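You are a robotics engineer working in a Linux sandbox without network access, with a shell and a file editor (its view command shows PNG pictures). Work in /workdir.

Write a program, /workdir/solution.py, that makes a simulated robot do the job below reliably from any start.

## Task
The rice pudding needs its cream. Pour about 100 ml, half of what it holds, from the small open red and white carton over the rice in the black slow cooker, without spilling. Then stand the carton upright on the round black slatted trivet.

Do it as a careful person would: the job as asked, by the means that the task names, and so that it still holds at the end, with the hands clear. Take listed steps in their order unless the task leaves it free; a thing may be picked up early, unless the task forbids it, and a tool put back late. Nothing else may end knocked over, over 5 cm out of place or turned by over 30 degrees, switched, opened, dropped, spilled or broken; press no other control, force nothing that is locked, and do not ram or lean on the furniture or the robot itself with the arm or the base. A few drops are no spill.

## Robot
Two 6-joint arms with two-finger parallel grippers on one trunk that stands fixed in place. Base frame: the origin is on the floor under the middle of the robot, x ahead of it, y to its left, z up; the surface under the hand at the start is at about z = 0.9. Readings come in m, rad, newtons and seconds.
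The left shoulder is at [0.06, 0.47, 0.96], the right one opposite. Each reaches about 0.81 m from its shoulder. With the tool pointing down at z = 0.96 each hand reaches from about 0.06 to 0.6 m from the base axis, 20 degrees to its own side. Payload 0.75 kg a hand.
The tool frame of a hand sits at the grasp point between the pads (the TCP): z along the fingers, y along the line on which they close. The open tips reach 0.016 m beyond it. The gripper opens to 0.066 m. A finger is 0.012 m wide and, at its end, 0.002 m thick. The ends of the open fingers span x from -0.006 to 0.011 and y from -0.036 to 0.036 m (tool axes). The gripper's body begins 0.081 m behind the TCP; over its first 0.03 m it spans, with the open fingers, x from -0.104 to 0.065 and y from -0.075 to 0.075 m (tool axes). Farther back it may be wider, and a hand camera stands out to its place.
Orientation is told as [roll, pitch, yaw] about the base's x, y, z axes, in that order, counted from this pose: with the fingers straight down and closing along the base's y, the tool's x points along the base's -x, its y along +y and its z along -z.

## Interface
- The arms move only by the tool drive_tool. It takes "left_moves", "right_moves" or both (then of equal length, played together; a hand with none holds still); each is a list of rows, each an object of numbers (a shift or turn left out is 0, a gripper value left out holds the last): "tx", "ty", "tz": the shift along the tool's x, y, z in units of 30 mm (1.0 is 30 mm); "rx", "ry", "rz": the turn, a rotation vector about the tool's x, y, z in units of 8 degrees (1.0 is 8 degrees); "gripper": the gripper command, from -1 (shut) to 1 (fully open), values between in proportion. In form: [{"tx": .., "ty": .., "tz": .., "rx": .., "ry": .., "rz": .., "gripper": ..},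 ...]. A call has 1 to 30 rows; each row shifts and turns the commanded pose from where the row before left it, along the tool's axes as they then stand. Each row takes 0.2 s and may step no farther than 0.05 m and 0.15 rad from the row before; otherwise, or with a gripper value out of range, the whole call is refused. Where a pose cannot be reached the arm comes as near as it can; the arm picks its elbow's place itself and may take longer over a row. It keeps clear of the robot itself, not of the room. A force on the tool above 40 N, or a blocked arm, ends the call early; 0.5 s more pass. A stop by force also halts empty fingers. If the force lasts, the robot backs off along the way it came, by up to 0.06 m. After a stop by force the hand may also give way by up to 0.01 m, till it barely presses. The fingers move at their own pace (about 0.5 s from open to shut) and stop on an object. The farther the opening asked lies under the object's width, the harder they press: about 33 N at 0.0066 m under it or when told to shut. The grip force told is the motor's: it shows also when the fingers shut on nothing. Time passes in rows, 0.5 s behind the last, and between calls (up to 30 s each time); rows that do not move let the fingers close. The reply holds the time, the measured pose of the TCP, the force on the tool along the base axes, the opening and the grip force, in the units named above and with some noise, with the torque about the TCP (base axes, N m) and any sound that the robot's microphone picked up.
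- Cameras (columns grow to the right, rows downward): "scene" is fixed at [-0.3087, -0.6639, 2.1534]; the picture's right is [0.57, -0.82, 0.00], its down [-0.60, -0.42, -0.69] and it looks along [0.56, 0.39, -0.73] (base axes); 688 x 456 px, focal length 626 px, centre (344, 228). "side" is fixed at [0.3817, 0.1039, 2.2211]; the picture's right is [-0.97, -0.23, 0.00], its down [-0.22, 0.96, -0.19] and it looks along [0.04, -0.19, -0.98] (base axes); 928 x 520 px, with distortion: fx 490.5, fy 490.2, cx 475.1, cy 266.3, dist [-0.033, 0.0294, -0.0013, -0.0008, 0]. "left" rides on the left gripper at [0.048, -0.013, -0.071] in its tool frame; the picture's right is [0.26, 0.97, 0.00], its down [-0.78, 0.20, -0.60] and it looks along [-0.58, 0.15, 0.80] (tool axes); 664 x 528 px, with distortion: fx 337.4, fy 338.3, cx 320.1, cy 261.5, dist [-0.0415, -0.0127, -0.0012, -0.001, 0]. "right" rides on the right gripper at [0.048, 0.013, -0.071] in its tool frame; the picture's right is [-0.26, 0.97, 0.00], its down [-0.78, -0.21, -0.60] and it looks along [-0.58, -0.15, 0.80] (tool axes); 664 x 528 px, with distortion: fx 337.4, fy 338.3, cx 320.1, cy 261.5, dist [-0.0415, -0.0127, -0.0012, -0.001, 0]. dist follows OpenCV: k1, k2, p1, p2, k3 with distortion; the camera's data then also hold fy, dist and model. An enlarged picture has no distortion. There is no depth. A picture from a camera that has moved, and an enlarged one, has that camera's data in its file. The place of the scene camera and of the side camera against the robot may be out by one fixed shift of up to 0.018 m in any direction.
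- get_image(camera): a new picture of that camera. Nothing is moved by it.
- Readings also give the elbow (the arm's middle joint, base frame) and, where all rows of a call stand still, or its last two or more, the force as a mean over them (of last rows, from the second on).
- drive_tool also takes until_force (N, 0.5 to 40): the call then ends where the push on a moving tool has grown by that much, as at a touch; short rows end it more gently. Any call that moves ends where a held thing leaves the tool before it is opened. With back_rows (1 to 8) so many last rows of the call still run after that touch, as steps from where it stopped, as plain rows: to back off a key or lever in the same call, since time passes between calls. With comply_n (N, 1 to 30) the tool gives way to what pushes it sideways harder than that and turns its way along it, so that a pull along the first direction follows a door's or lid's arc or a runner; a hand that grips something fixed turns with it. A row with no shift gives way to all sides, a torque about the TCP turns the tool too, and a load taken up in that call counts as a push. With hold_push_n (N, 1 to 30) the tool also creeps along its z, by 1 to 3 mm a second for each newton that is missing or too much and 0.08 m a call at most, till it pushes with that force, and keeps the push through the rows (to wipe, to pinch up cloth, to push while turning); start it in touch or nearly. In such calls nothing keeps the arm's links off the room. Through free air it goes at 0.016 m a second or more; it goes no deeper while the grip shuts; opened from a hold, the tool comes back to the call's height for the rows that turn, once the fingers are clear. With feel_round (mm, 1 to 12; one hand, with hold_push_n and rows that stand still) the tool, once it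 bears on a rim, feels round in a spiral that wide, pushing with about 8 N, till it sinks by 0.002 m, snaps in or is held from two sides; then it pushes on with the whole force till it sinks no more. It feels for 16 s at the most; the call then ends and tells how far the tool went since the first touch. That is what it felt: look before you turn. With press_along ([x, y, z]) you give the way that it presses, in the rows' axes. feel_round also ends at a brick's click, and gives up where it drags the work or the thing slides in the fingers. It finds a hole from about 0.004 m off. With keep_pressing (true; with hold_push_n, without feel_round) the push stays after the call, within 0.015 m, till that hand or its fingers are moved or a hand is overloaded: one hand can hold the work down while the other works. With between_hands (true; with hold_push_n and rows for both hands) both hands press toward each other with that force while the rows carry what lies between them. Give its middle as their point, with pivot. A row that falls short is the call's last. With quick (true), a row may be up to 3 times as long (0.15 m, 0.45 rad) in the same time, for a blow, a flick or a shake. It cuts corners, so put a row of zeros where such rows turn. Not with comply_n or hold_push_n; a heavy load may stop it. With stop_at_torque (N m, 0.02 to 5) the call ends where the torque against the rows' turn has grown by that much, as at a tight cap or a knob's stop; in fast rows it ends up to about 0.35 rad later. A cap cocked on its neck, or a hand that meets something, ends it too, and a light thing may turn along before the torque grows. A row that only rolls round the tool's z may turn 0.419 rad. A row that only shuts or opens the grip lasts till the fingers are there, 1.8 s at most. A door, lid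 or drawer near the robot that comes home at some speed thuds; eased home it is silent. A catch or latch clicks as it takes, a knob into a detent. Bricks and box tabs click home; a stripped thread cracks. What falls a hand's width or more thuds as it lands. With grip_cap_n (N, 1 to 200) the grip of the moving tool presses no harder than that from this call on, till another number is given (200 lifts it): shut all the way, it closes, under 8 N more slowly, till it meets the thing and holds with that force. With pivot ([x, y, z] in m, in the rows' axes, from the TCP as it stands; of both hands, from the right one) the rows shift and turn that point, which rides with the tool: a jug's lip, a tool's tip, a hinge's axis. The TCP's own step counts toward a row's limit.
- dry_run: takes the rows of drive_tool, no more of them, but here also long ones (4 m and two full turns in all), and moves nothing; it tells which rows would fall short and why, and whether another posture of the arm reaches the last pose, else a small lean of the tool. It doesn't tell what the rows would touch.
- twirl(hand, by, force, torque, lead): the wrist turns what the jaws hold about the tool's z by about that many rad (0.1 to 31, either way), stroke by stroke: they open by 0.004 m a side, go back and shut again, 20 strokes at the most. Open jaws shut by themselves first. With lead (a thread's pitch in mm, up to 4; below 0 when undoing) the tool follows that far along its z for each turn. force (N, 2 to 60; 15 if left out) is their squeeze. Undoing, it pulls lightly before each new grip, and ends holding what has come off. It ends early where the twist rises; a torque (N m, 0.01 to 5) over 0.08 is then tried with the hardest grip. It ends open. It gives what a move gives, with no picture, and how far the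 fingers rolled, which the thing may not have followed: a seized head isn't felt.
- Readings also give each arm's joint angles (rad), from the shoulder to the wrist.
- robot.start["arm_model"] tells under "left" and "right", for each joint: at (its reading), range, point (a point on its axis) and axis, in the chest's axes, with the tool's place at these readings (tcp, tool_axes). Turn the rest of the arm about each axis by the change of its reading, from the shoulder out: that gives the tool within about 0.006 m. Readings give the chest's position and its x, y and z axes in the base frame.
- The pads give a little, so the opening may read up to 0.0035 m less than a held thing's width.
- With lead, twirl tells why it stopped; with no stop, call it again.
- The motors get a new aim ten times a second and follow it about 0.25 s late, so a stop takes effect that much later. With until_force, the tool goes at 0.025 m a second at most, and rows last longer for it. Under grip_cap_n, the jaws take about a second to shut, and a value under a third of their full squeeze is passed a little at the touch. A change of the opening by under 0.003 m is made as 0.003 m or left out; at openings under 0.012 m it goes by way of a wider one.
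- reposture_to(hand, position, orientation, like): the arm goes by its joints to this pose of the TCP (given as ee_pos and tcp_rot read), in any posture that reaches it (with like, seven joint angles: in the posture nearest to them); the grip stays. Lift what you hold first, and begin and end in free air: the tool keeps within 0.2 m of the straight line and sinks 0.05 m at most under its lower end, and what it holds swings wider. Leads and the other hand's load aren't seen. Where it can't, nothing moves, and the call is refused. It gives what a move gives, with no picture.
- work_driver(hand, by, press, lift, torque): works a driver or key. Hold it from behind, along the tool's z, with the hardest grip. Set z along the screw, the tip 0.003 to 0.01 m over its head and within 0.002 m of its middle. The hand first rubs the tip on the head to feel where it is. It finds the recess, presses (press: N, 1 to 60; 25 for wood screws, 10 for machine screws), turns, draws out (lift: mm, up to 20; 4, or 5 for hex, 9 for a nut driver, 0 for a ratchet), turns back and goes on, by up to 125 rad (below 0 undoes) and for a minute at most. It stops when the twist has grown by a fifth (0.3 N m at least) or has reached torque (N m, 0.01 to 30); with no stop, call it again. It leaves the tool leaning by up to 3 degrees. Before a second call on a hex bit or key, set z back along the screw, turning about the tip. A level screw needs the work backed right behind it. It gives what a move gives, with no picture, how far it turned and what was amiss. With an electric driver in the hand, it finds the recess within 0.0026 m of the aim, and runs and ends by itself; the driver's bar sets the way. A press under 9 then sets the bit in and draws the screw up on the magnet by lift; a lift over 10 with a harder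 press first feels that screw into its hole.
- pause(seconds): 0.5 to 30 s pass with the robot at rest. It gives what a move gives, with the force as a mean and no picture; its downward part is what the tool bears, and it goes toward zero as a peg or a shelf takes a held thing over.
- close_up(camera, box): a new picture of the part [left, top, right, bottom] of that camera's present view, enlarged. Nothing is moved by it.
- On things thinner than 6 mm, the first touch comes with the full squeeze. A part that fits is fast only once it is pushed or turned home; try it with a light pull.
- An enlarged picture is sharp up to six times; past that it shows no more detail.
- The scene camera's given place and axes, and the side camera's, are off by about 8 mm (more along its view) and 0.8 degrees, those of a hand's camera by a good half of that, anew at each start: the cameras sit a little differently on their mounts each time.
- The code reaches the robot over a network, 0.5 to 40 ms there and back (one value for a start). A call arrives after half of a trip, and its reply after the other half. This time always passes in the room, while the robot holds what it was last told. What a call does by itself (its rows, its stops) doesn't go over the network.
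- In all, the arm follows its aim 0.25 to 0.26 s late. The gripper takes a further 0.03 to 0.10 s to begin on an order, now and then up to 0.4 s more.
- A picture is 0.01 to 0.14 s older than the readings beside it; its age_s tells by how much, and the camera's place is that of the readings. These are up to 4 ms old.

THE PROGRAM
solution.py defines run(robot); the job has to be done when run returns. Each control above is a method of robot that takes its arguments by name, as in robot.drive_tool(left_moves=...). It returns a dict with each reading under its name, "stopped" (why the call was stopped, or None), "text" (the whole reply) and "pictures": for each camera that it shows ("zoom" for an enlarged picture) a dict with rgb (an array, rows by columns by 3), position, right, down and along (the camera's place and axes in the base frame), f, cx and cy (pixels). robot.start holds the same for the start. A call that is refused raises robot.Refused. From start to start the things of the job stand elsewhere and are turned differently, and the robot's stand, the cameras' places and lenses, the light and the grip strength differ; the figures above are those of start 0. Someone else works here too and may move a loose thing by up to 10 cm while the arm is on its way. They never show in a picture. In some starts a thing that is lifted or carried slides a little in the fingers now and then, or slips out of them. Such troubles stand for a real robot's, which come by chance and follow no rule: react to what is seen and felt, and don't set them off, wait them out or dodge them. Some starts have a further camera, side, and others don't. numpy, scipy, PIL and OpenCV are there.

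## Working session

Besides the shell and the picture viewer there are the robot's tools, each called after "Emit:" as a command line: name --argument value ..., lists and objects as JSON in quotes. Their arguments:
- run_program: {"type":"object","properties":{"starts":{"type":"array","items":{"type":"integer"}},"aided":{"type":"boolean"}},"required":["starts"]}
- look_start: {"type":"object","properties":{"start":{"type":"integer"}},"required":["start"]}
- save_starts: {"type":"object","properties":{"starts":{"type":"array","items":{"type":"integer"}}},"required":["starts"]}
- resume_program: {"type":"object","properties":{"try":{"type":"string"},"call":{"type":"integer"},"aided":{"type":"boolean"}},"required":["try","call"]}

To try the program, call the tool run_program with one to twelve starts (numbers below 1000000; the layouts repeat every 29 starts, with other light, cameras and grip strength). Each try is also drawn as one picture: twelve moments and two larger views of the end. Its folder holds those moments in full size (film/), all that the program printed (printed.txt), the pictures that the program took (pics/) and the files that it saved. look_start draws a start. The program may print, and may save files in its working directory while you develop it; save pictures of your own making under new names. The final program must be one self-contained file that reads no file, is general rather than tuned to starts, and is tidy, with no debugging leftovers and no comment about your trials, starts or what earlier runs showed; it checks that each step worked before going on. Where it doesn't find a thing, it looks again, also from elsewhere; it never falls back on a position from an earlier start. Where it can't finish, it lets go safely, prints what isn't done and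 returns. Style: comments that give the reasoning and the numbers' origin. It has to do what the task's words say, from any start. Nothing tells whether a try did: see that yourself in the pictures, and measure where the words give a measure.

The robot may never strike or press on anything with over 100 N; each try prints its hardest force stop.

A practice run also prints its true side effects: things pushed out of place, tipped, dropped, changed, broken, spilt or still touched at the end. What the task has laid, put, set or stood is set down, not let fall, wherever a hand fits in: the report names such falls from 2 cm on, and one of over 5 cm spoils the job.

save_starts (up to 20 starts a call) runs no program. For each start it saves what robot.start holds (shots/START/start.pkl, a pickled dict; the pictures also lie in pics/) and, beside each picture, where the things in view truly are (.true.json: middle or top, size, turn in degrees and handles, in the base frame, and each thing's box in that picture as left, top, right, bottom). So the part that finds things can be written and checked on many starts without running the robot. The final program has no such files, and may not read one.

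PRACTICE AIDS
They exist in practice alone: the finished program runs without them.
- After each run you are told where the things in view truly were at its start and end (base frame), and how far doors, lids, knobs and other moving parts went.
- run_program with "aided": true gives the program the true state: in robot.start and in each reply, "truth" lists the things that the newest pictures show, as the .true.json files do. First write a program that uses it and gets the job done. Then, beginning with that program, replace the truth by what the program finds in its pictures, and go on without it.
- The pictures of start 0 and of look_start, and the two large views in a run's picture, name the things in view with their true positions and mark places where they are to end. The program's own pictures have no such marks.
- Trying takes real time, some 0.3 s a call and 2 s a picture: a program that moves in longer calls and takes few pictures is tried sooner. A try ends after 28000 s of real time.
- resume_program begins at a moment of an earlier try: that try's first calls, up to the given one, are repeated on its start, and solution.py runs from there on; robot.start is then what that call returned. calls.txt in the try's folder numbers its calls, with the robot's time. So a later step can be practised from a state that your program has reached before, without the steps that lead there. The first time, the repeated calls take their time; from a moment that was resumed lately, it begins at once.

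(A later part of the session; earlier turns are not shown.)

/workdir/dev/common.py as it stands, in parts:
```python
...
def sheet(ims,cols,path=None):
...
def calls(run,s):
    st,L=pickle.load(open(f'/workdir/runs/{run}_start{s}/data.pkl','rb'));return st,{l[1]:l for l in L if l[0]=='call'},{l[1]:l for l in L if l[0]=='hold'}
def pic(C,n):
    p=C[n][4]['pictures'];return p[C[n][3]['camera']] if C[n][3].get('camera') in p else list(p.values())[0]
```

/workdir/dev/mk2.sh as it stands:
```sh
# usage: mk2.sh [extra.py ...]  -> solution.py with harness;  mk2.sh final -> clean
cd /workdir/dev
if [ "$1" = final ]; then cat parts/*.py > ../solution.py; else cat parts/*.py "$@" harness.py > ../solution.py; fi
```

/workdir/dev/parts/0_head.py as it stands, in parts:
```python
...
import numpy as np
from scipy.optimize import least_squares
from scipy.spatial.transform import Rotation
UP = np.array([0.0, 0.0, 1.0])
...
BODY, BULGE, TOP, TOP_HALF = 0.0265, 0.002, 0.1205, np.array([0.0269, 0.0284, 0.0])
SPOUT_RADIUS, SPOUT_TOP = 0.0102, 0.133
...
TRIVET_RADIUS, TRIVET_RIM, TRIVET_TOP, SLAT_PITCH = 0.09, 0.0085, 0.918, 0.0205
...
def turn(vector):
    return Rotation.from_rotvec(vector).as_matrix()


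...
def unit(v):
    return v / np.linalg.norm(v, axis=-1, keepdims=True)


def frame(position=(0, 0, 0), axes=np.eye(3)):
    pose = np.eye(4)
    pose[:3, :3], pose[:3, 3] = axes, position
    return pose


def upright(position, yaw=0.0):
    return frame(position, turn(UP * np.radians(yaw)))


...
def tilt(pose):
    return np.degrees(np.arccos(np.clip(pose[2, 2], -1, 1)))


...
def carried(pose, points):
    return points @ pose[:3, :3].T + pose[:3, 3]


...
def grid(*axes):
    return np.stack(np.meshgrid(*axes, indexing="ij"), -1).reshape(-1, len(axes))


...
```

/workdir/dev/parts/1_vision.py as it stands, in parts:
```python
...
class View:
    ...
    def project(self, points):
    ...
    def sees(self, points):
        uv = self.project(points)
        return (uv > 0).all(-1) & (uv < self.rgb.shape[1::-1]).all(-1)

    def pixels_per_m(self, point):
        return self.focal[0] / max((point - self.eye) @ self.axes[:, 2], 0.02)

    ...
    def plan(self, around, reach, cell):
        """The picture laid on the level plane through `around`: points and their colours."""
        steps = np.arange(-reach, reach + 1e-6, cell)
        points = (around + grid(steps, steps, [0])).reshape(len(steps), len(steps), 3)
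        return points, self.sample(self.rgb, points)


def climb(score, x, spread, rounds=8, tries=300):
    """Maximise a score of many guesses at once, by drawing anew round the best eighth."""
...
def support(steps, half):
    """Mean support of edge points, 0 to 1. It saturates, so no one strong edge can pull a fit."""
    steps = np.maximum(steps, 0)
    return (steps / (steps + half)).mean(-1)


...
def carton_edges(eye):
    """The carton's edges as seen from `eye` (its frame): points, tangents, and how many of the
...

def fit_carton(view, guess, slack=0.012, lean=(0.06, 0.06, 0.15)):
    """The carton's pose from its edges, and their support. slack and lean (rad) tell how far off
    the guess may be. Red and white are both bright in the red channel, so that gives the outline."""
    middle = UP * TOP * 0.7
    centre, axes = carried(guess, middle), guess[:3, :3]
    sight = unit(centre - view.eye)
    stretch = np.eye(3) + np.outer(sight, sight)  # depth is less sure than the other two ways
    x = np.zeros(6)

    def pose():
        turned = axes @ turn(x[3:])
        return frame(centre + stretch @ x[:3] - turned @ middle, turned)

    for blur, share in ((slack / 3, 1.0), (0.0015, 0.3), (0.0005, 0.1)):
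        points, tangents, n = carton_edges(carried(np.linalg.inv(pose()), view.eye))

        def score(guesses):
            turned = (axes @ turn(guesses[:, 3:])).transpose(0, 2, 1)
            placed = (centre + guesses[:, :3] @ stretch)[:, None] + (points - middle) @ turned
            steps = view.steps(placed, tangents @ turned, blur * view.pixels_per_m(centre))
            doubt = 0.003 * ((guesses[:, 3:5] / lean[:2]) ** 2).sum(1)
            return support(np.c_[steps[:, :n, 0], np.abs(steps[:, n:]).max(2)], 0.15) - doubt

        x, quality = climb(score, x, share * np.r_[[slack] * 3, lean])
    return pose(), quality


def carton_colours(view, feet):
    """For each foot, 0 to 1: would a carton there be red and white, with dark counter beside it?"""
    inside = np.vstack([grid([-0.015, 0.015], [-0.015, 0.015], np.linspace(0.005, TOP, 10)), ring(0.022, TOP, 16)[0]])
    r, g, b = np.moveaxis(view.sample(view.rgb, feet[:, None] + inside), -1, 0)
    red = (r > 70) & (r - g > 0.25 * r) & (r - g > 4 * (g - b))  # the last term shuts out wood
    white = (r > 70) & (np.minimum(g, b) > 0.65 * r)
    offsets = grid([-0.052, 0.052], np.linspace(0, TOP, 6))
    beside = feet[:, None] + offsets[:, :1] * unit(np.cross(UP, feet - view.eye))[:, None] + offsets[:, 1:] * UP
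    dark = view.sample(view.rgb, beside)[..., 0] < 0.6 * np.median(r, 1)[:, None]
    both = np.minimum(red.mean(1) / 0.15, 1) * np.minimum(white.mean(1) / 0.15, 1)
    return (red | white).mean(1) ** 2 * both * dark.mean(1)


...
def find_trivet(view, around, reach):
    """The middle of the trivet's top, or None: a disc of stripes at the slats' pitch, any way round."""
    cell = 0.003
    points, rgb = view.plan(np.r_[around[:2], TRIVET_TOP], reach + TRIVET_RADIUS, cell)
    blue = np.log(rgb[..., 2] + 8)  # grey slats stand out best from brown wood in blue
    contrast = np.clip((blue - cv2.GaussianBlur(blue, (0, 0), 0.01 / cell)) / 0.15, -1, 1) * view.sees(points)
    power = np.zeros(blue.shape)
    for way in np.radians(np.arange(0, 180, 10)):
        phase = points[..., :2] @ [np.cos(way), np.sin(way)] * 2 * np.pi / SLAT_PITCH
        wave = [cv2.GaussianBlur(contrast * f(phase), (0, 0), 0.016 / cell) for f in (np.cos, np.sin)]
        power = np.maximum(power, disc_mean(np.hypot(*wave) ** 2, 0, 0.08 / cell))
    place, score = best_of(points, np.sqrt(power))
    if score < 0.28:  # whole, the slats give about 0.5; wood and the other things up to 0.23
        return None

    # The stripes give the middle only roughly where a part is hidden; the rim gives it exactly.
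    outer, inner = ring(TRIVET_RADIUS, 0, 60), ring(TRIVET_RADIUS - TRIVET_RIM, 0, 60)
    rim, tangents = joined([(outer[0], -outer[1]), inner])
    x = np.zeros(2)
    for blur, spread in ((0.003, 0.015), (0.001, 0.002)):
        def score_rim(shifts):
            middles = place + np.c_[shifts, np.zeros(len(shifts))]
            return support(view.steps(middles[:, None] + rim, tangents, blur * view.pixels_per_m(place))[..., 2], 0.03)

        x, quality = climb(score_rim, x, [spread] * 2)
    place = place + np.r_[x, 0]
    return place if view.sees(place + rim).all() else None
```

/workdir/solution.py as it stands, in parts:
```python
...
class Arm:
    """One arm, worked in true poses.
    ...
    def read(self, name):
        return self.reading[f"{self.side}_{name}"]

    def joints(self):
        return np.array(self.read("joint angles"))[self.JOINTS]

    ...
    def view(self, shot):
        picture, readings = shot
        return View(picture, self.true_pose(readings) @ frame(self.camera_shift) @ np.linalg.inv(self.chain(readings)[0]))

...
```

View /workdir/dev/a.png

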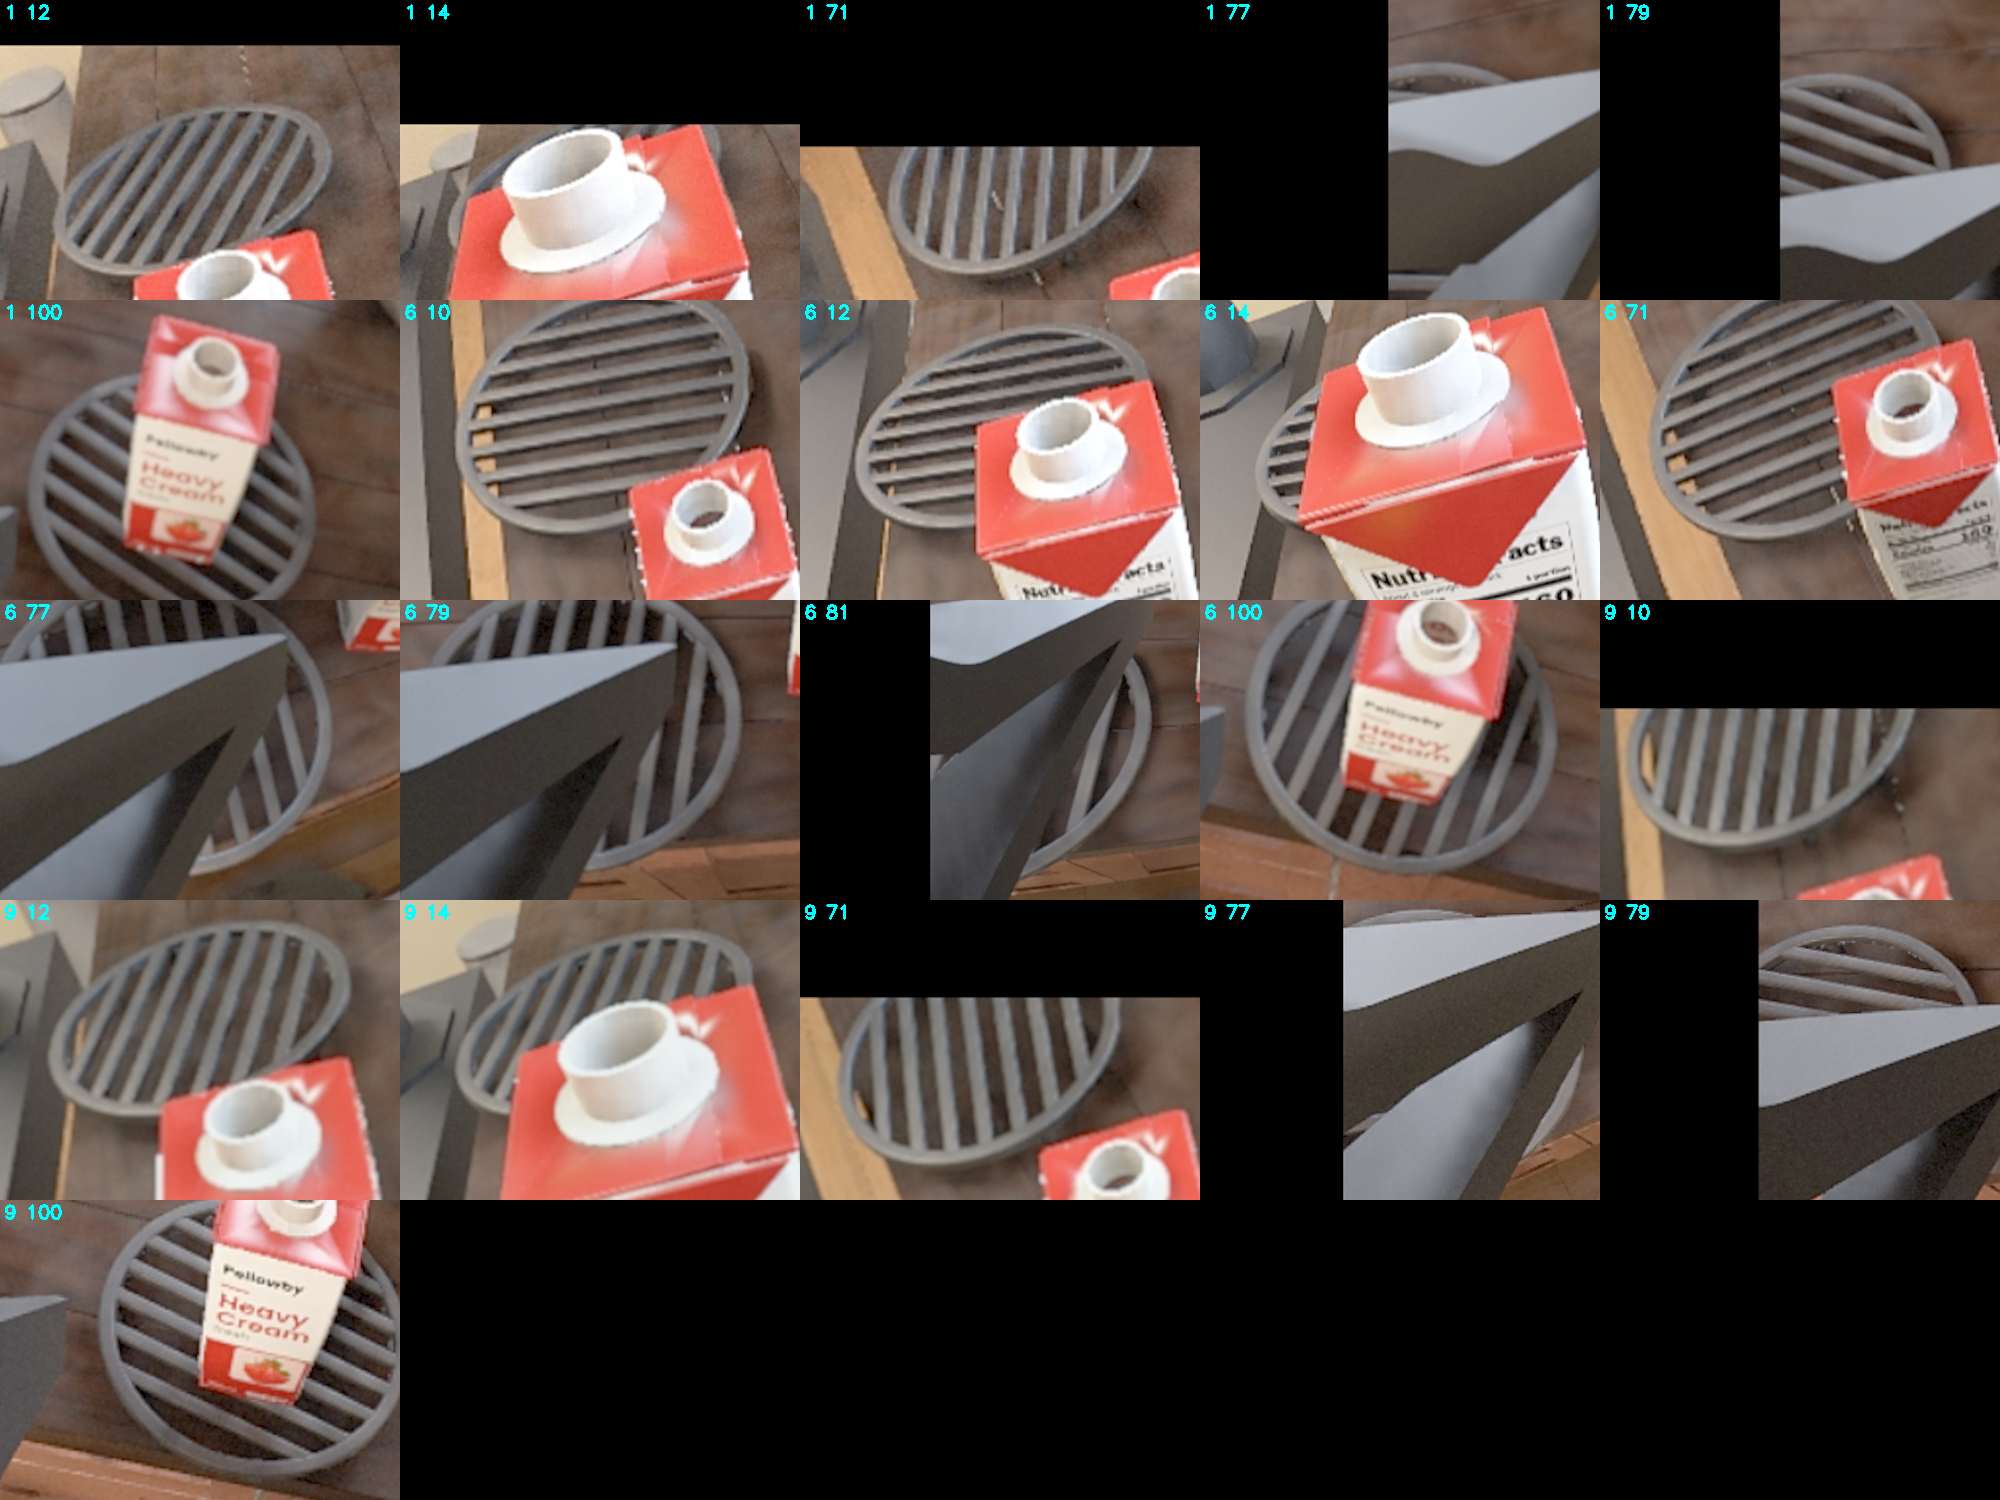

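```bash
cd /workdir/dev; python3 - <<'E'
p='parts/1_vision.py';s=open(p).read()
a=s.index('def fit_carton(');b=s.index('def carton_colours')
s=s[:a]+'''def fit_carton(view, guess, slack=0.012, pads=None):
    """The carton's pose from its edges, and their support; slack is how far off the guess may be.

    Given the tool's pose as `pads`, it is only let slide and turn in their plane. Red and white
    are both bright in the red channel, so that channel gives the outline.
    """
    middle = UP * TOP * 0.7
    centre, axes = carried(guess, middle), guess[:3, :3]
    if pads is None:  # depth is less sure than the other two ways, and yaw (rad) less than lean
        sight = unit(centre - view.eye)
        play = block_diag(slack * (np.eye(3) + np.outer(sight, sight)), np.diag([0.06, 0.06, 12 * slack]))
    else:
        play = block_diag(slack * pads[:3, [0, 2]].T, 0.08 * pads[:3, 1] @ axes)
    x = np.zeros(len(play))

    def pose():
        turned = axes @ turn(x @ play[:, 3:])
        return frame(centre + x @ play[:, :3] - turned @ middle, turned)

    for blur, share in ((slack / 3, 1.0), (0.0015, 0.3), (0.0005, 0.1)):
        points, tangents, n = carton_edges(carried(np.linalg.inv(pose()), view.eye))

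        def score(guesses):
            shifts, turns = np.hsplit(guesses @ play, 2)
            turned = (axes @ turn(turns)).transpose(0, 2, 1)
            steps = view.steps((centre + shifts)[:, None] + (points - middle) @ turned, tangents @ turned,
                               blur * view.pixels_per_m(centre))
            doubt = 0.003 * ((turns[:, :2] / 0.06) ** 2).sum(1) * (pads is None)
            return support(np.c_[steps[:, :n, 0], np.abs(steps[:, n:]).max(2)], 0.15) - doubt

        x, quality = climb(score, x, np.full(len(x), share))
    return pose(), quality


def best_fit(view, guesses, **options):
    return max((fit_carton(view, guess, **options) for guess in guesses), key=lambda fit: fit[1])


'''+s[b:]
s=s.replace("        x, quality = climb(score_rim, x, [spread] * 2)\n    place = place + np.r_[x, 0]\n","        x, quality = climb(score_rim, x, [spread] * 2)\n    place = place + np.r_[x, 0]\n    DBG[:]=[score,quality]\n")
s+='''

def find_handle(view, trivet):
    """Points of light wood that reach out near the trivet at the height of the carton's top, as
    the strainer's handle does. The counter is of the same hue, but half as bright."""
    points, rgb = view.plan(np.r_[trivet[:2], TRIVET_TOP + SPOUT_TOP], 0.14, 0.002)
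    r, g, b = np.moveaxis(rgb, -1, 0)
    behind = view.sees(points) & (points[..., 0] > trivet[0] - 0.02)  # nearer, the wooden floor shows
    wood = behind & (r > 1.5 * np.median(r[behind])) & (r - b > 0.2 * r) & (r - g < 3 * (g - b))
    return points[cv2.morphologyEx(wood.astype(np.uint8), cv2.MORPH_OPEN, np.ones((5, 5))) > 0]
DBG=[0,0]
'''
open(p,'w').write(s)
p='parts/0_head.py';s=open(p).read()
s=s.replace("from scipy.optimize","from scipy.linalg import block_diag\nfrom scipy.optimize");open(p,'w').write(s)
E
sh mk2.sh; cat > tobs.py <<'E'
from common import *
import sys,time;sys.path.insert(0,'/workdir')
from solution import *
import solution as S
S.Arm.note_fingers=lambda *a:0
class R:pass
ims=[]
for s in(1,6,9):
    st,C,H=calls('008',s);R.start=st;a=Arm(R,'right');h=H[65];a.offsets=h[6];a.camera_shift=h[5];a.reading=C[72][4];q=a.joints()
    for n in(73,91,101):
        v=a.view((pic(C,n),q));T={t['name']:t for t in C[n][4]['truth']};tv=np.array(T['trivet']['centre']);c=np.array(T['heavy cream carton']['centre'])
        t0=time.time();t=find_trivet(v,tv,.15);dbg=np.round(DBG,2)
        g=upright(c-UP*.0665+[.02,-.015,0],T['heavy cream carton']['yaw']+3)
        f,qq=best_fit(v,[frame(d)@g for d in grid([-.02,0,.02],[-.02,0,.02],[0])])
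        m=carried(f,UP*.0665);m2=v.eye+(m-v.eye)*(c[2]-v.eye[2])/(m[2]-v.eye[2])
        hp=find_handle(v,tv);e=hp[hp[:,0].argmin()] if len(hp) else None
        print(s,n,'trivet err',None if t is None else((t-tv)[:2]*1000).round(),dbg,'carton err',((m-c)*1000).round(),((m2-c)*1000).round(),'q %.2f tilt %.1f'%(qq,tilt(f)),'handle',len(hp),None if e is None else e.round(3),'%.1fs'%(time.time()-t0))
        im=pic(C,n)['rgb'].copy()
        for u in v.project(hp).astype(int):im[min(max(u[1],0),527),min(u[0],663)]=(0,255,0)
        ims.append(im[:330,130:560])
    # constrained hold fit through the pour
    held=H[17][3];out=[]
    for n,h in H.items():
        if h[2]!='right':continue
        a.offsets=h[6];v=a.view((pic(C,n),h[7]));t0=time.time();f,qq=fit_carton(v,h[4]@held,slack=.008,pads=h[4]);g=np.linalg.inv(np.linalg.inv(h[4])@f);out.append([*g[:3,3]*1000,np.degrees(np.arcsin(-g[2,2])),qq,time.time()-t0])
    out=np.array(out);print(out.min(0).round(2),out.max(0).round(2))
sheet(ims,3,'a.png')
E
python3 tobs.py
```

```text
       find_trivet [0.343 0.276 0.918]
1 73 trivet err [-14.   2.] [0.5  0.72] carton err [-13.   8.  -4.] [-12.   6.   0.] q 0.56 tilt 1.5 handle 799 [0.389 0.234 1.051] 1.4s
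       find_trivet [0.342 0.277 0.918]
1 91 trivet err [-15.   3.] [0.41 0.62] carton err [-13.  -1.   4.] [-14.   5.   0.] q 0.61 tilt 1.8 handle 746 [0.391 0.232 1.051] 1.4s
       find_trivet [0.341 0.277 0.918]
1 101 trivet err [-16.   3.] [0.36 0.64] carton err [-12.  -3.   6.] [-14.   6.   0.] q 0.63 tilt 2.4 handle 758 [0.391 0.23  1.051] 1.4s
[ 0.15 -2.62 85.73 21.85  0.33  0.15] [ 0.18 -1.57 89.52 23.58  0.56  0.18]
       find_trivet [0.33  0.094 0.918]
6 73 trivet err [-4. -4.] [0.52 0.68] carton err [-6. -2. -5.] [-5. -3.  0.] q 0.56 tilt 1.4 handle 628 [0.314 0.056 1.051] 1.4s
       find_trivet [0.328 0.094 0.918]
6 91 trivet err [-6. -4.] [0.4  0.58] carton err [-5. -3.  0.] [-5. -3.  0.] q 0.56 tilt 2.8 handle 587 [0.4   0.122 1.051] 1.4s
       find_trivet [0.327 0.095 0.918]
6 101 trivet err [-6. -3.] [0.37 0.61] carton err [-5. -2. -0.] [-5. -3.  0.] q 0.52 tilt 8.7 handle 570 [0.401 0.122 1.051] 1.4s
[-0.41  0.61 82.72 21.41  0.3   0.15] [-0.33  2.13 85.13 22.05  0.5   0.18]
       find_trivet [0.353 0.243 0.918]
9 73 trivet err [ 12. -12.] [0.5 0.7] carton err [ 9. -6. -4.] [10. -8.  0.] q 0.54 tilt 1.7 handle 577 [0.417 0.215 1.051] 1.4s
       find_trivet [0.352 0.244 0.918]
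9 91 trivet err [ 11. -11.] [0.4  0.52] carton err [ 16. -22.   8.] [ 14. -10.   0.] q 0.58 tilt 3.7 handle 532 [0.417 0.215 1.051] 1.5s
       find_trivet [0.352 0.243 0.918]
9 101 trivet err [ 11. -12.] [0.37 0.55] carton err [ 15. -23.  11.] [ 13. -10.   0.] q 0.59 tilt 2.5 handle 548 [0.417 0.215 1.051] 1.4s
[-0.46 -3.03 82.22 22.27  0.4   0.15] [-0.43 -1.58 84.5  23.97  0.57  0.24]
```

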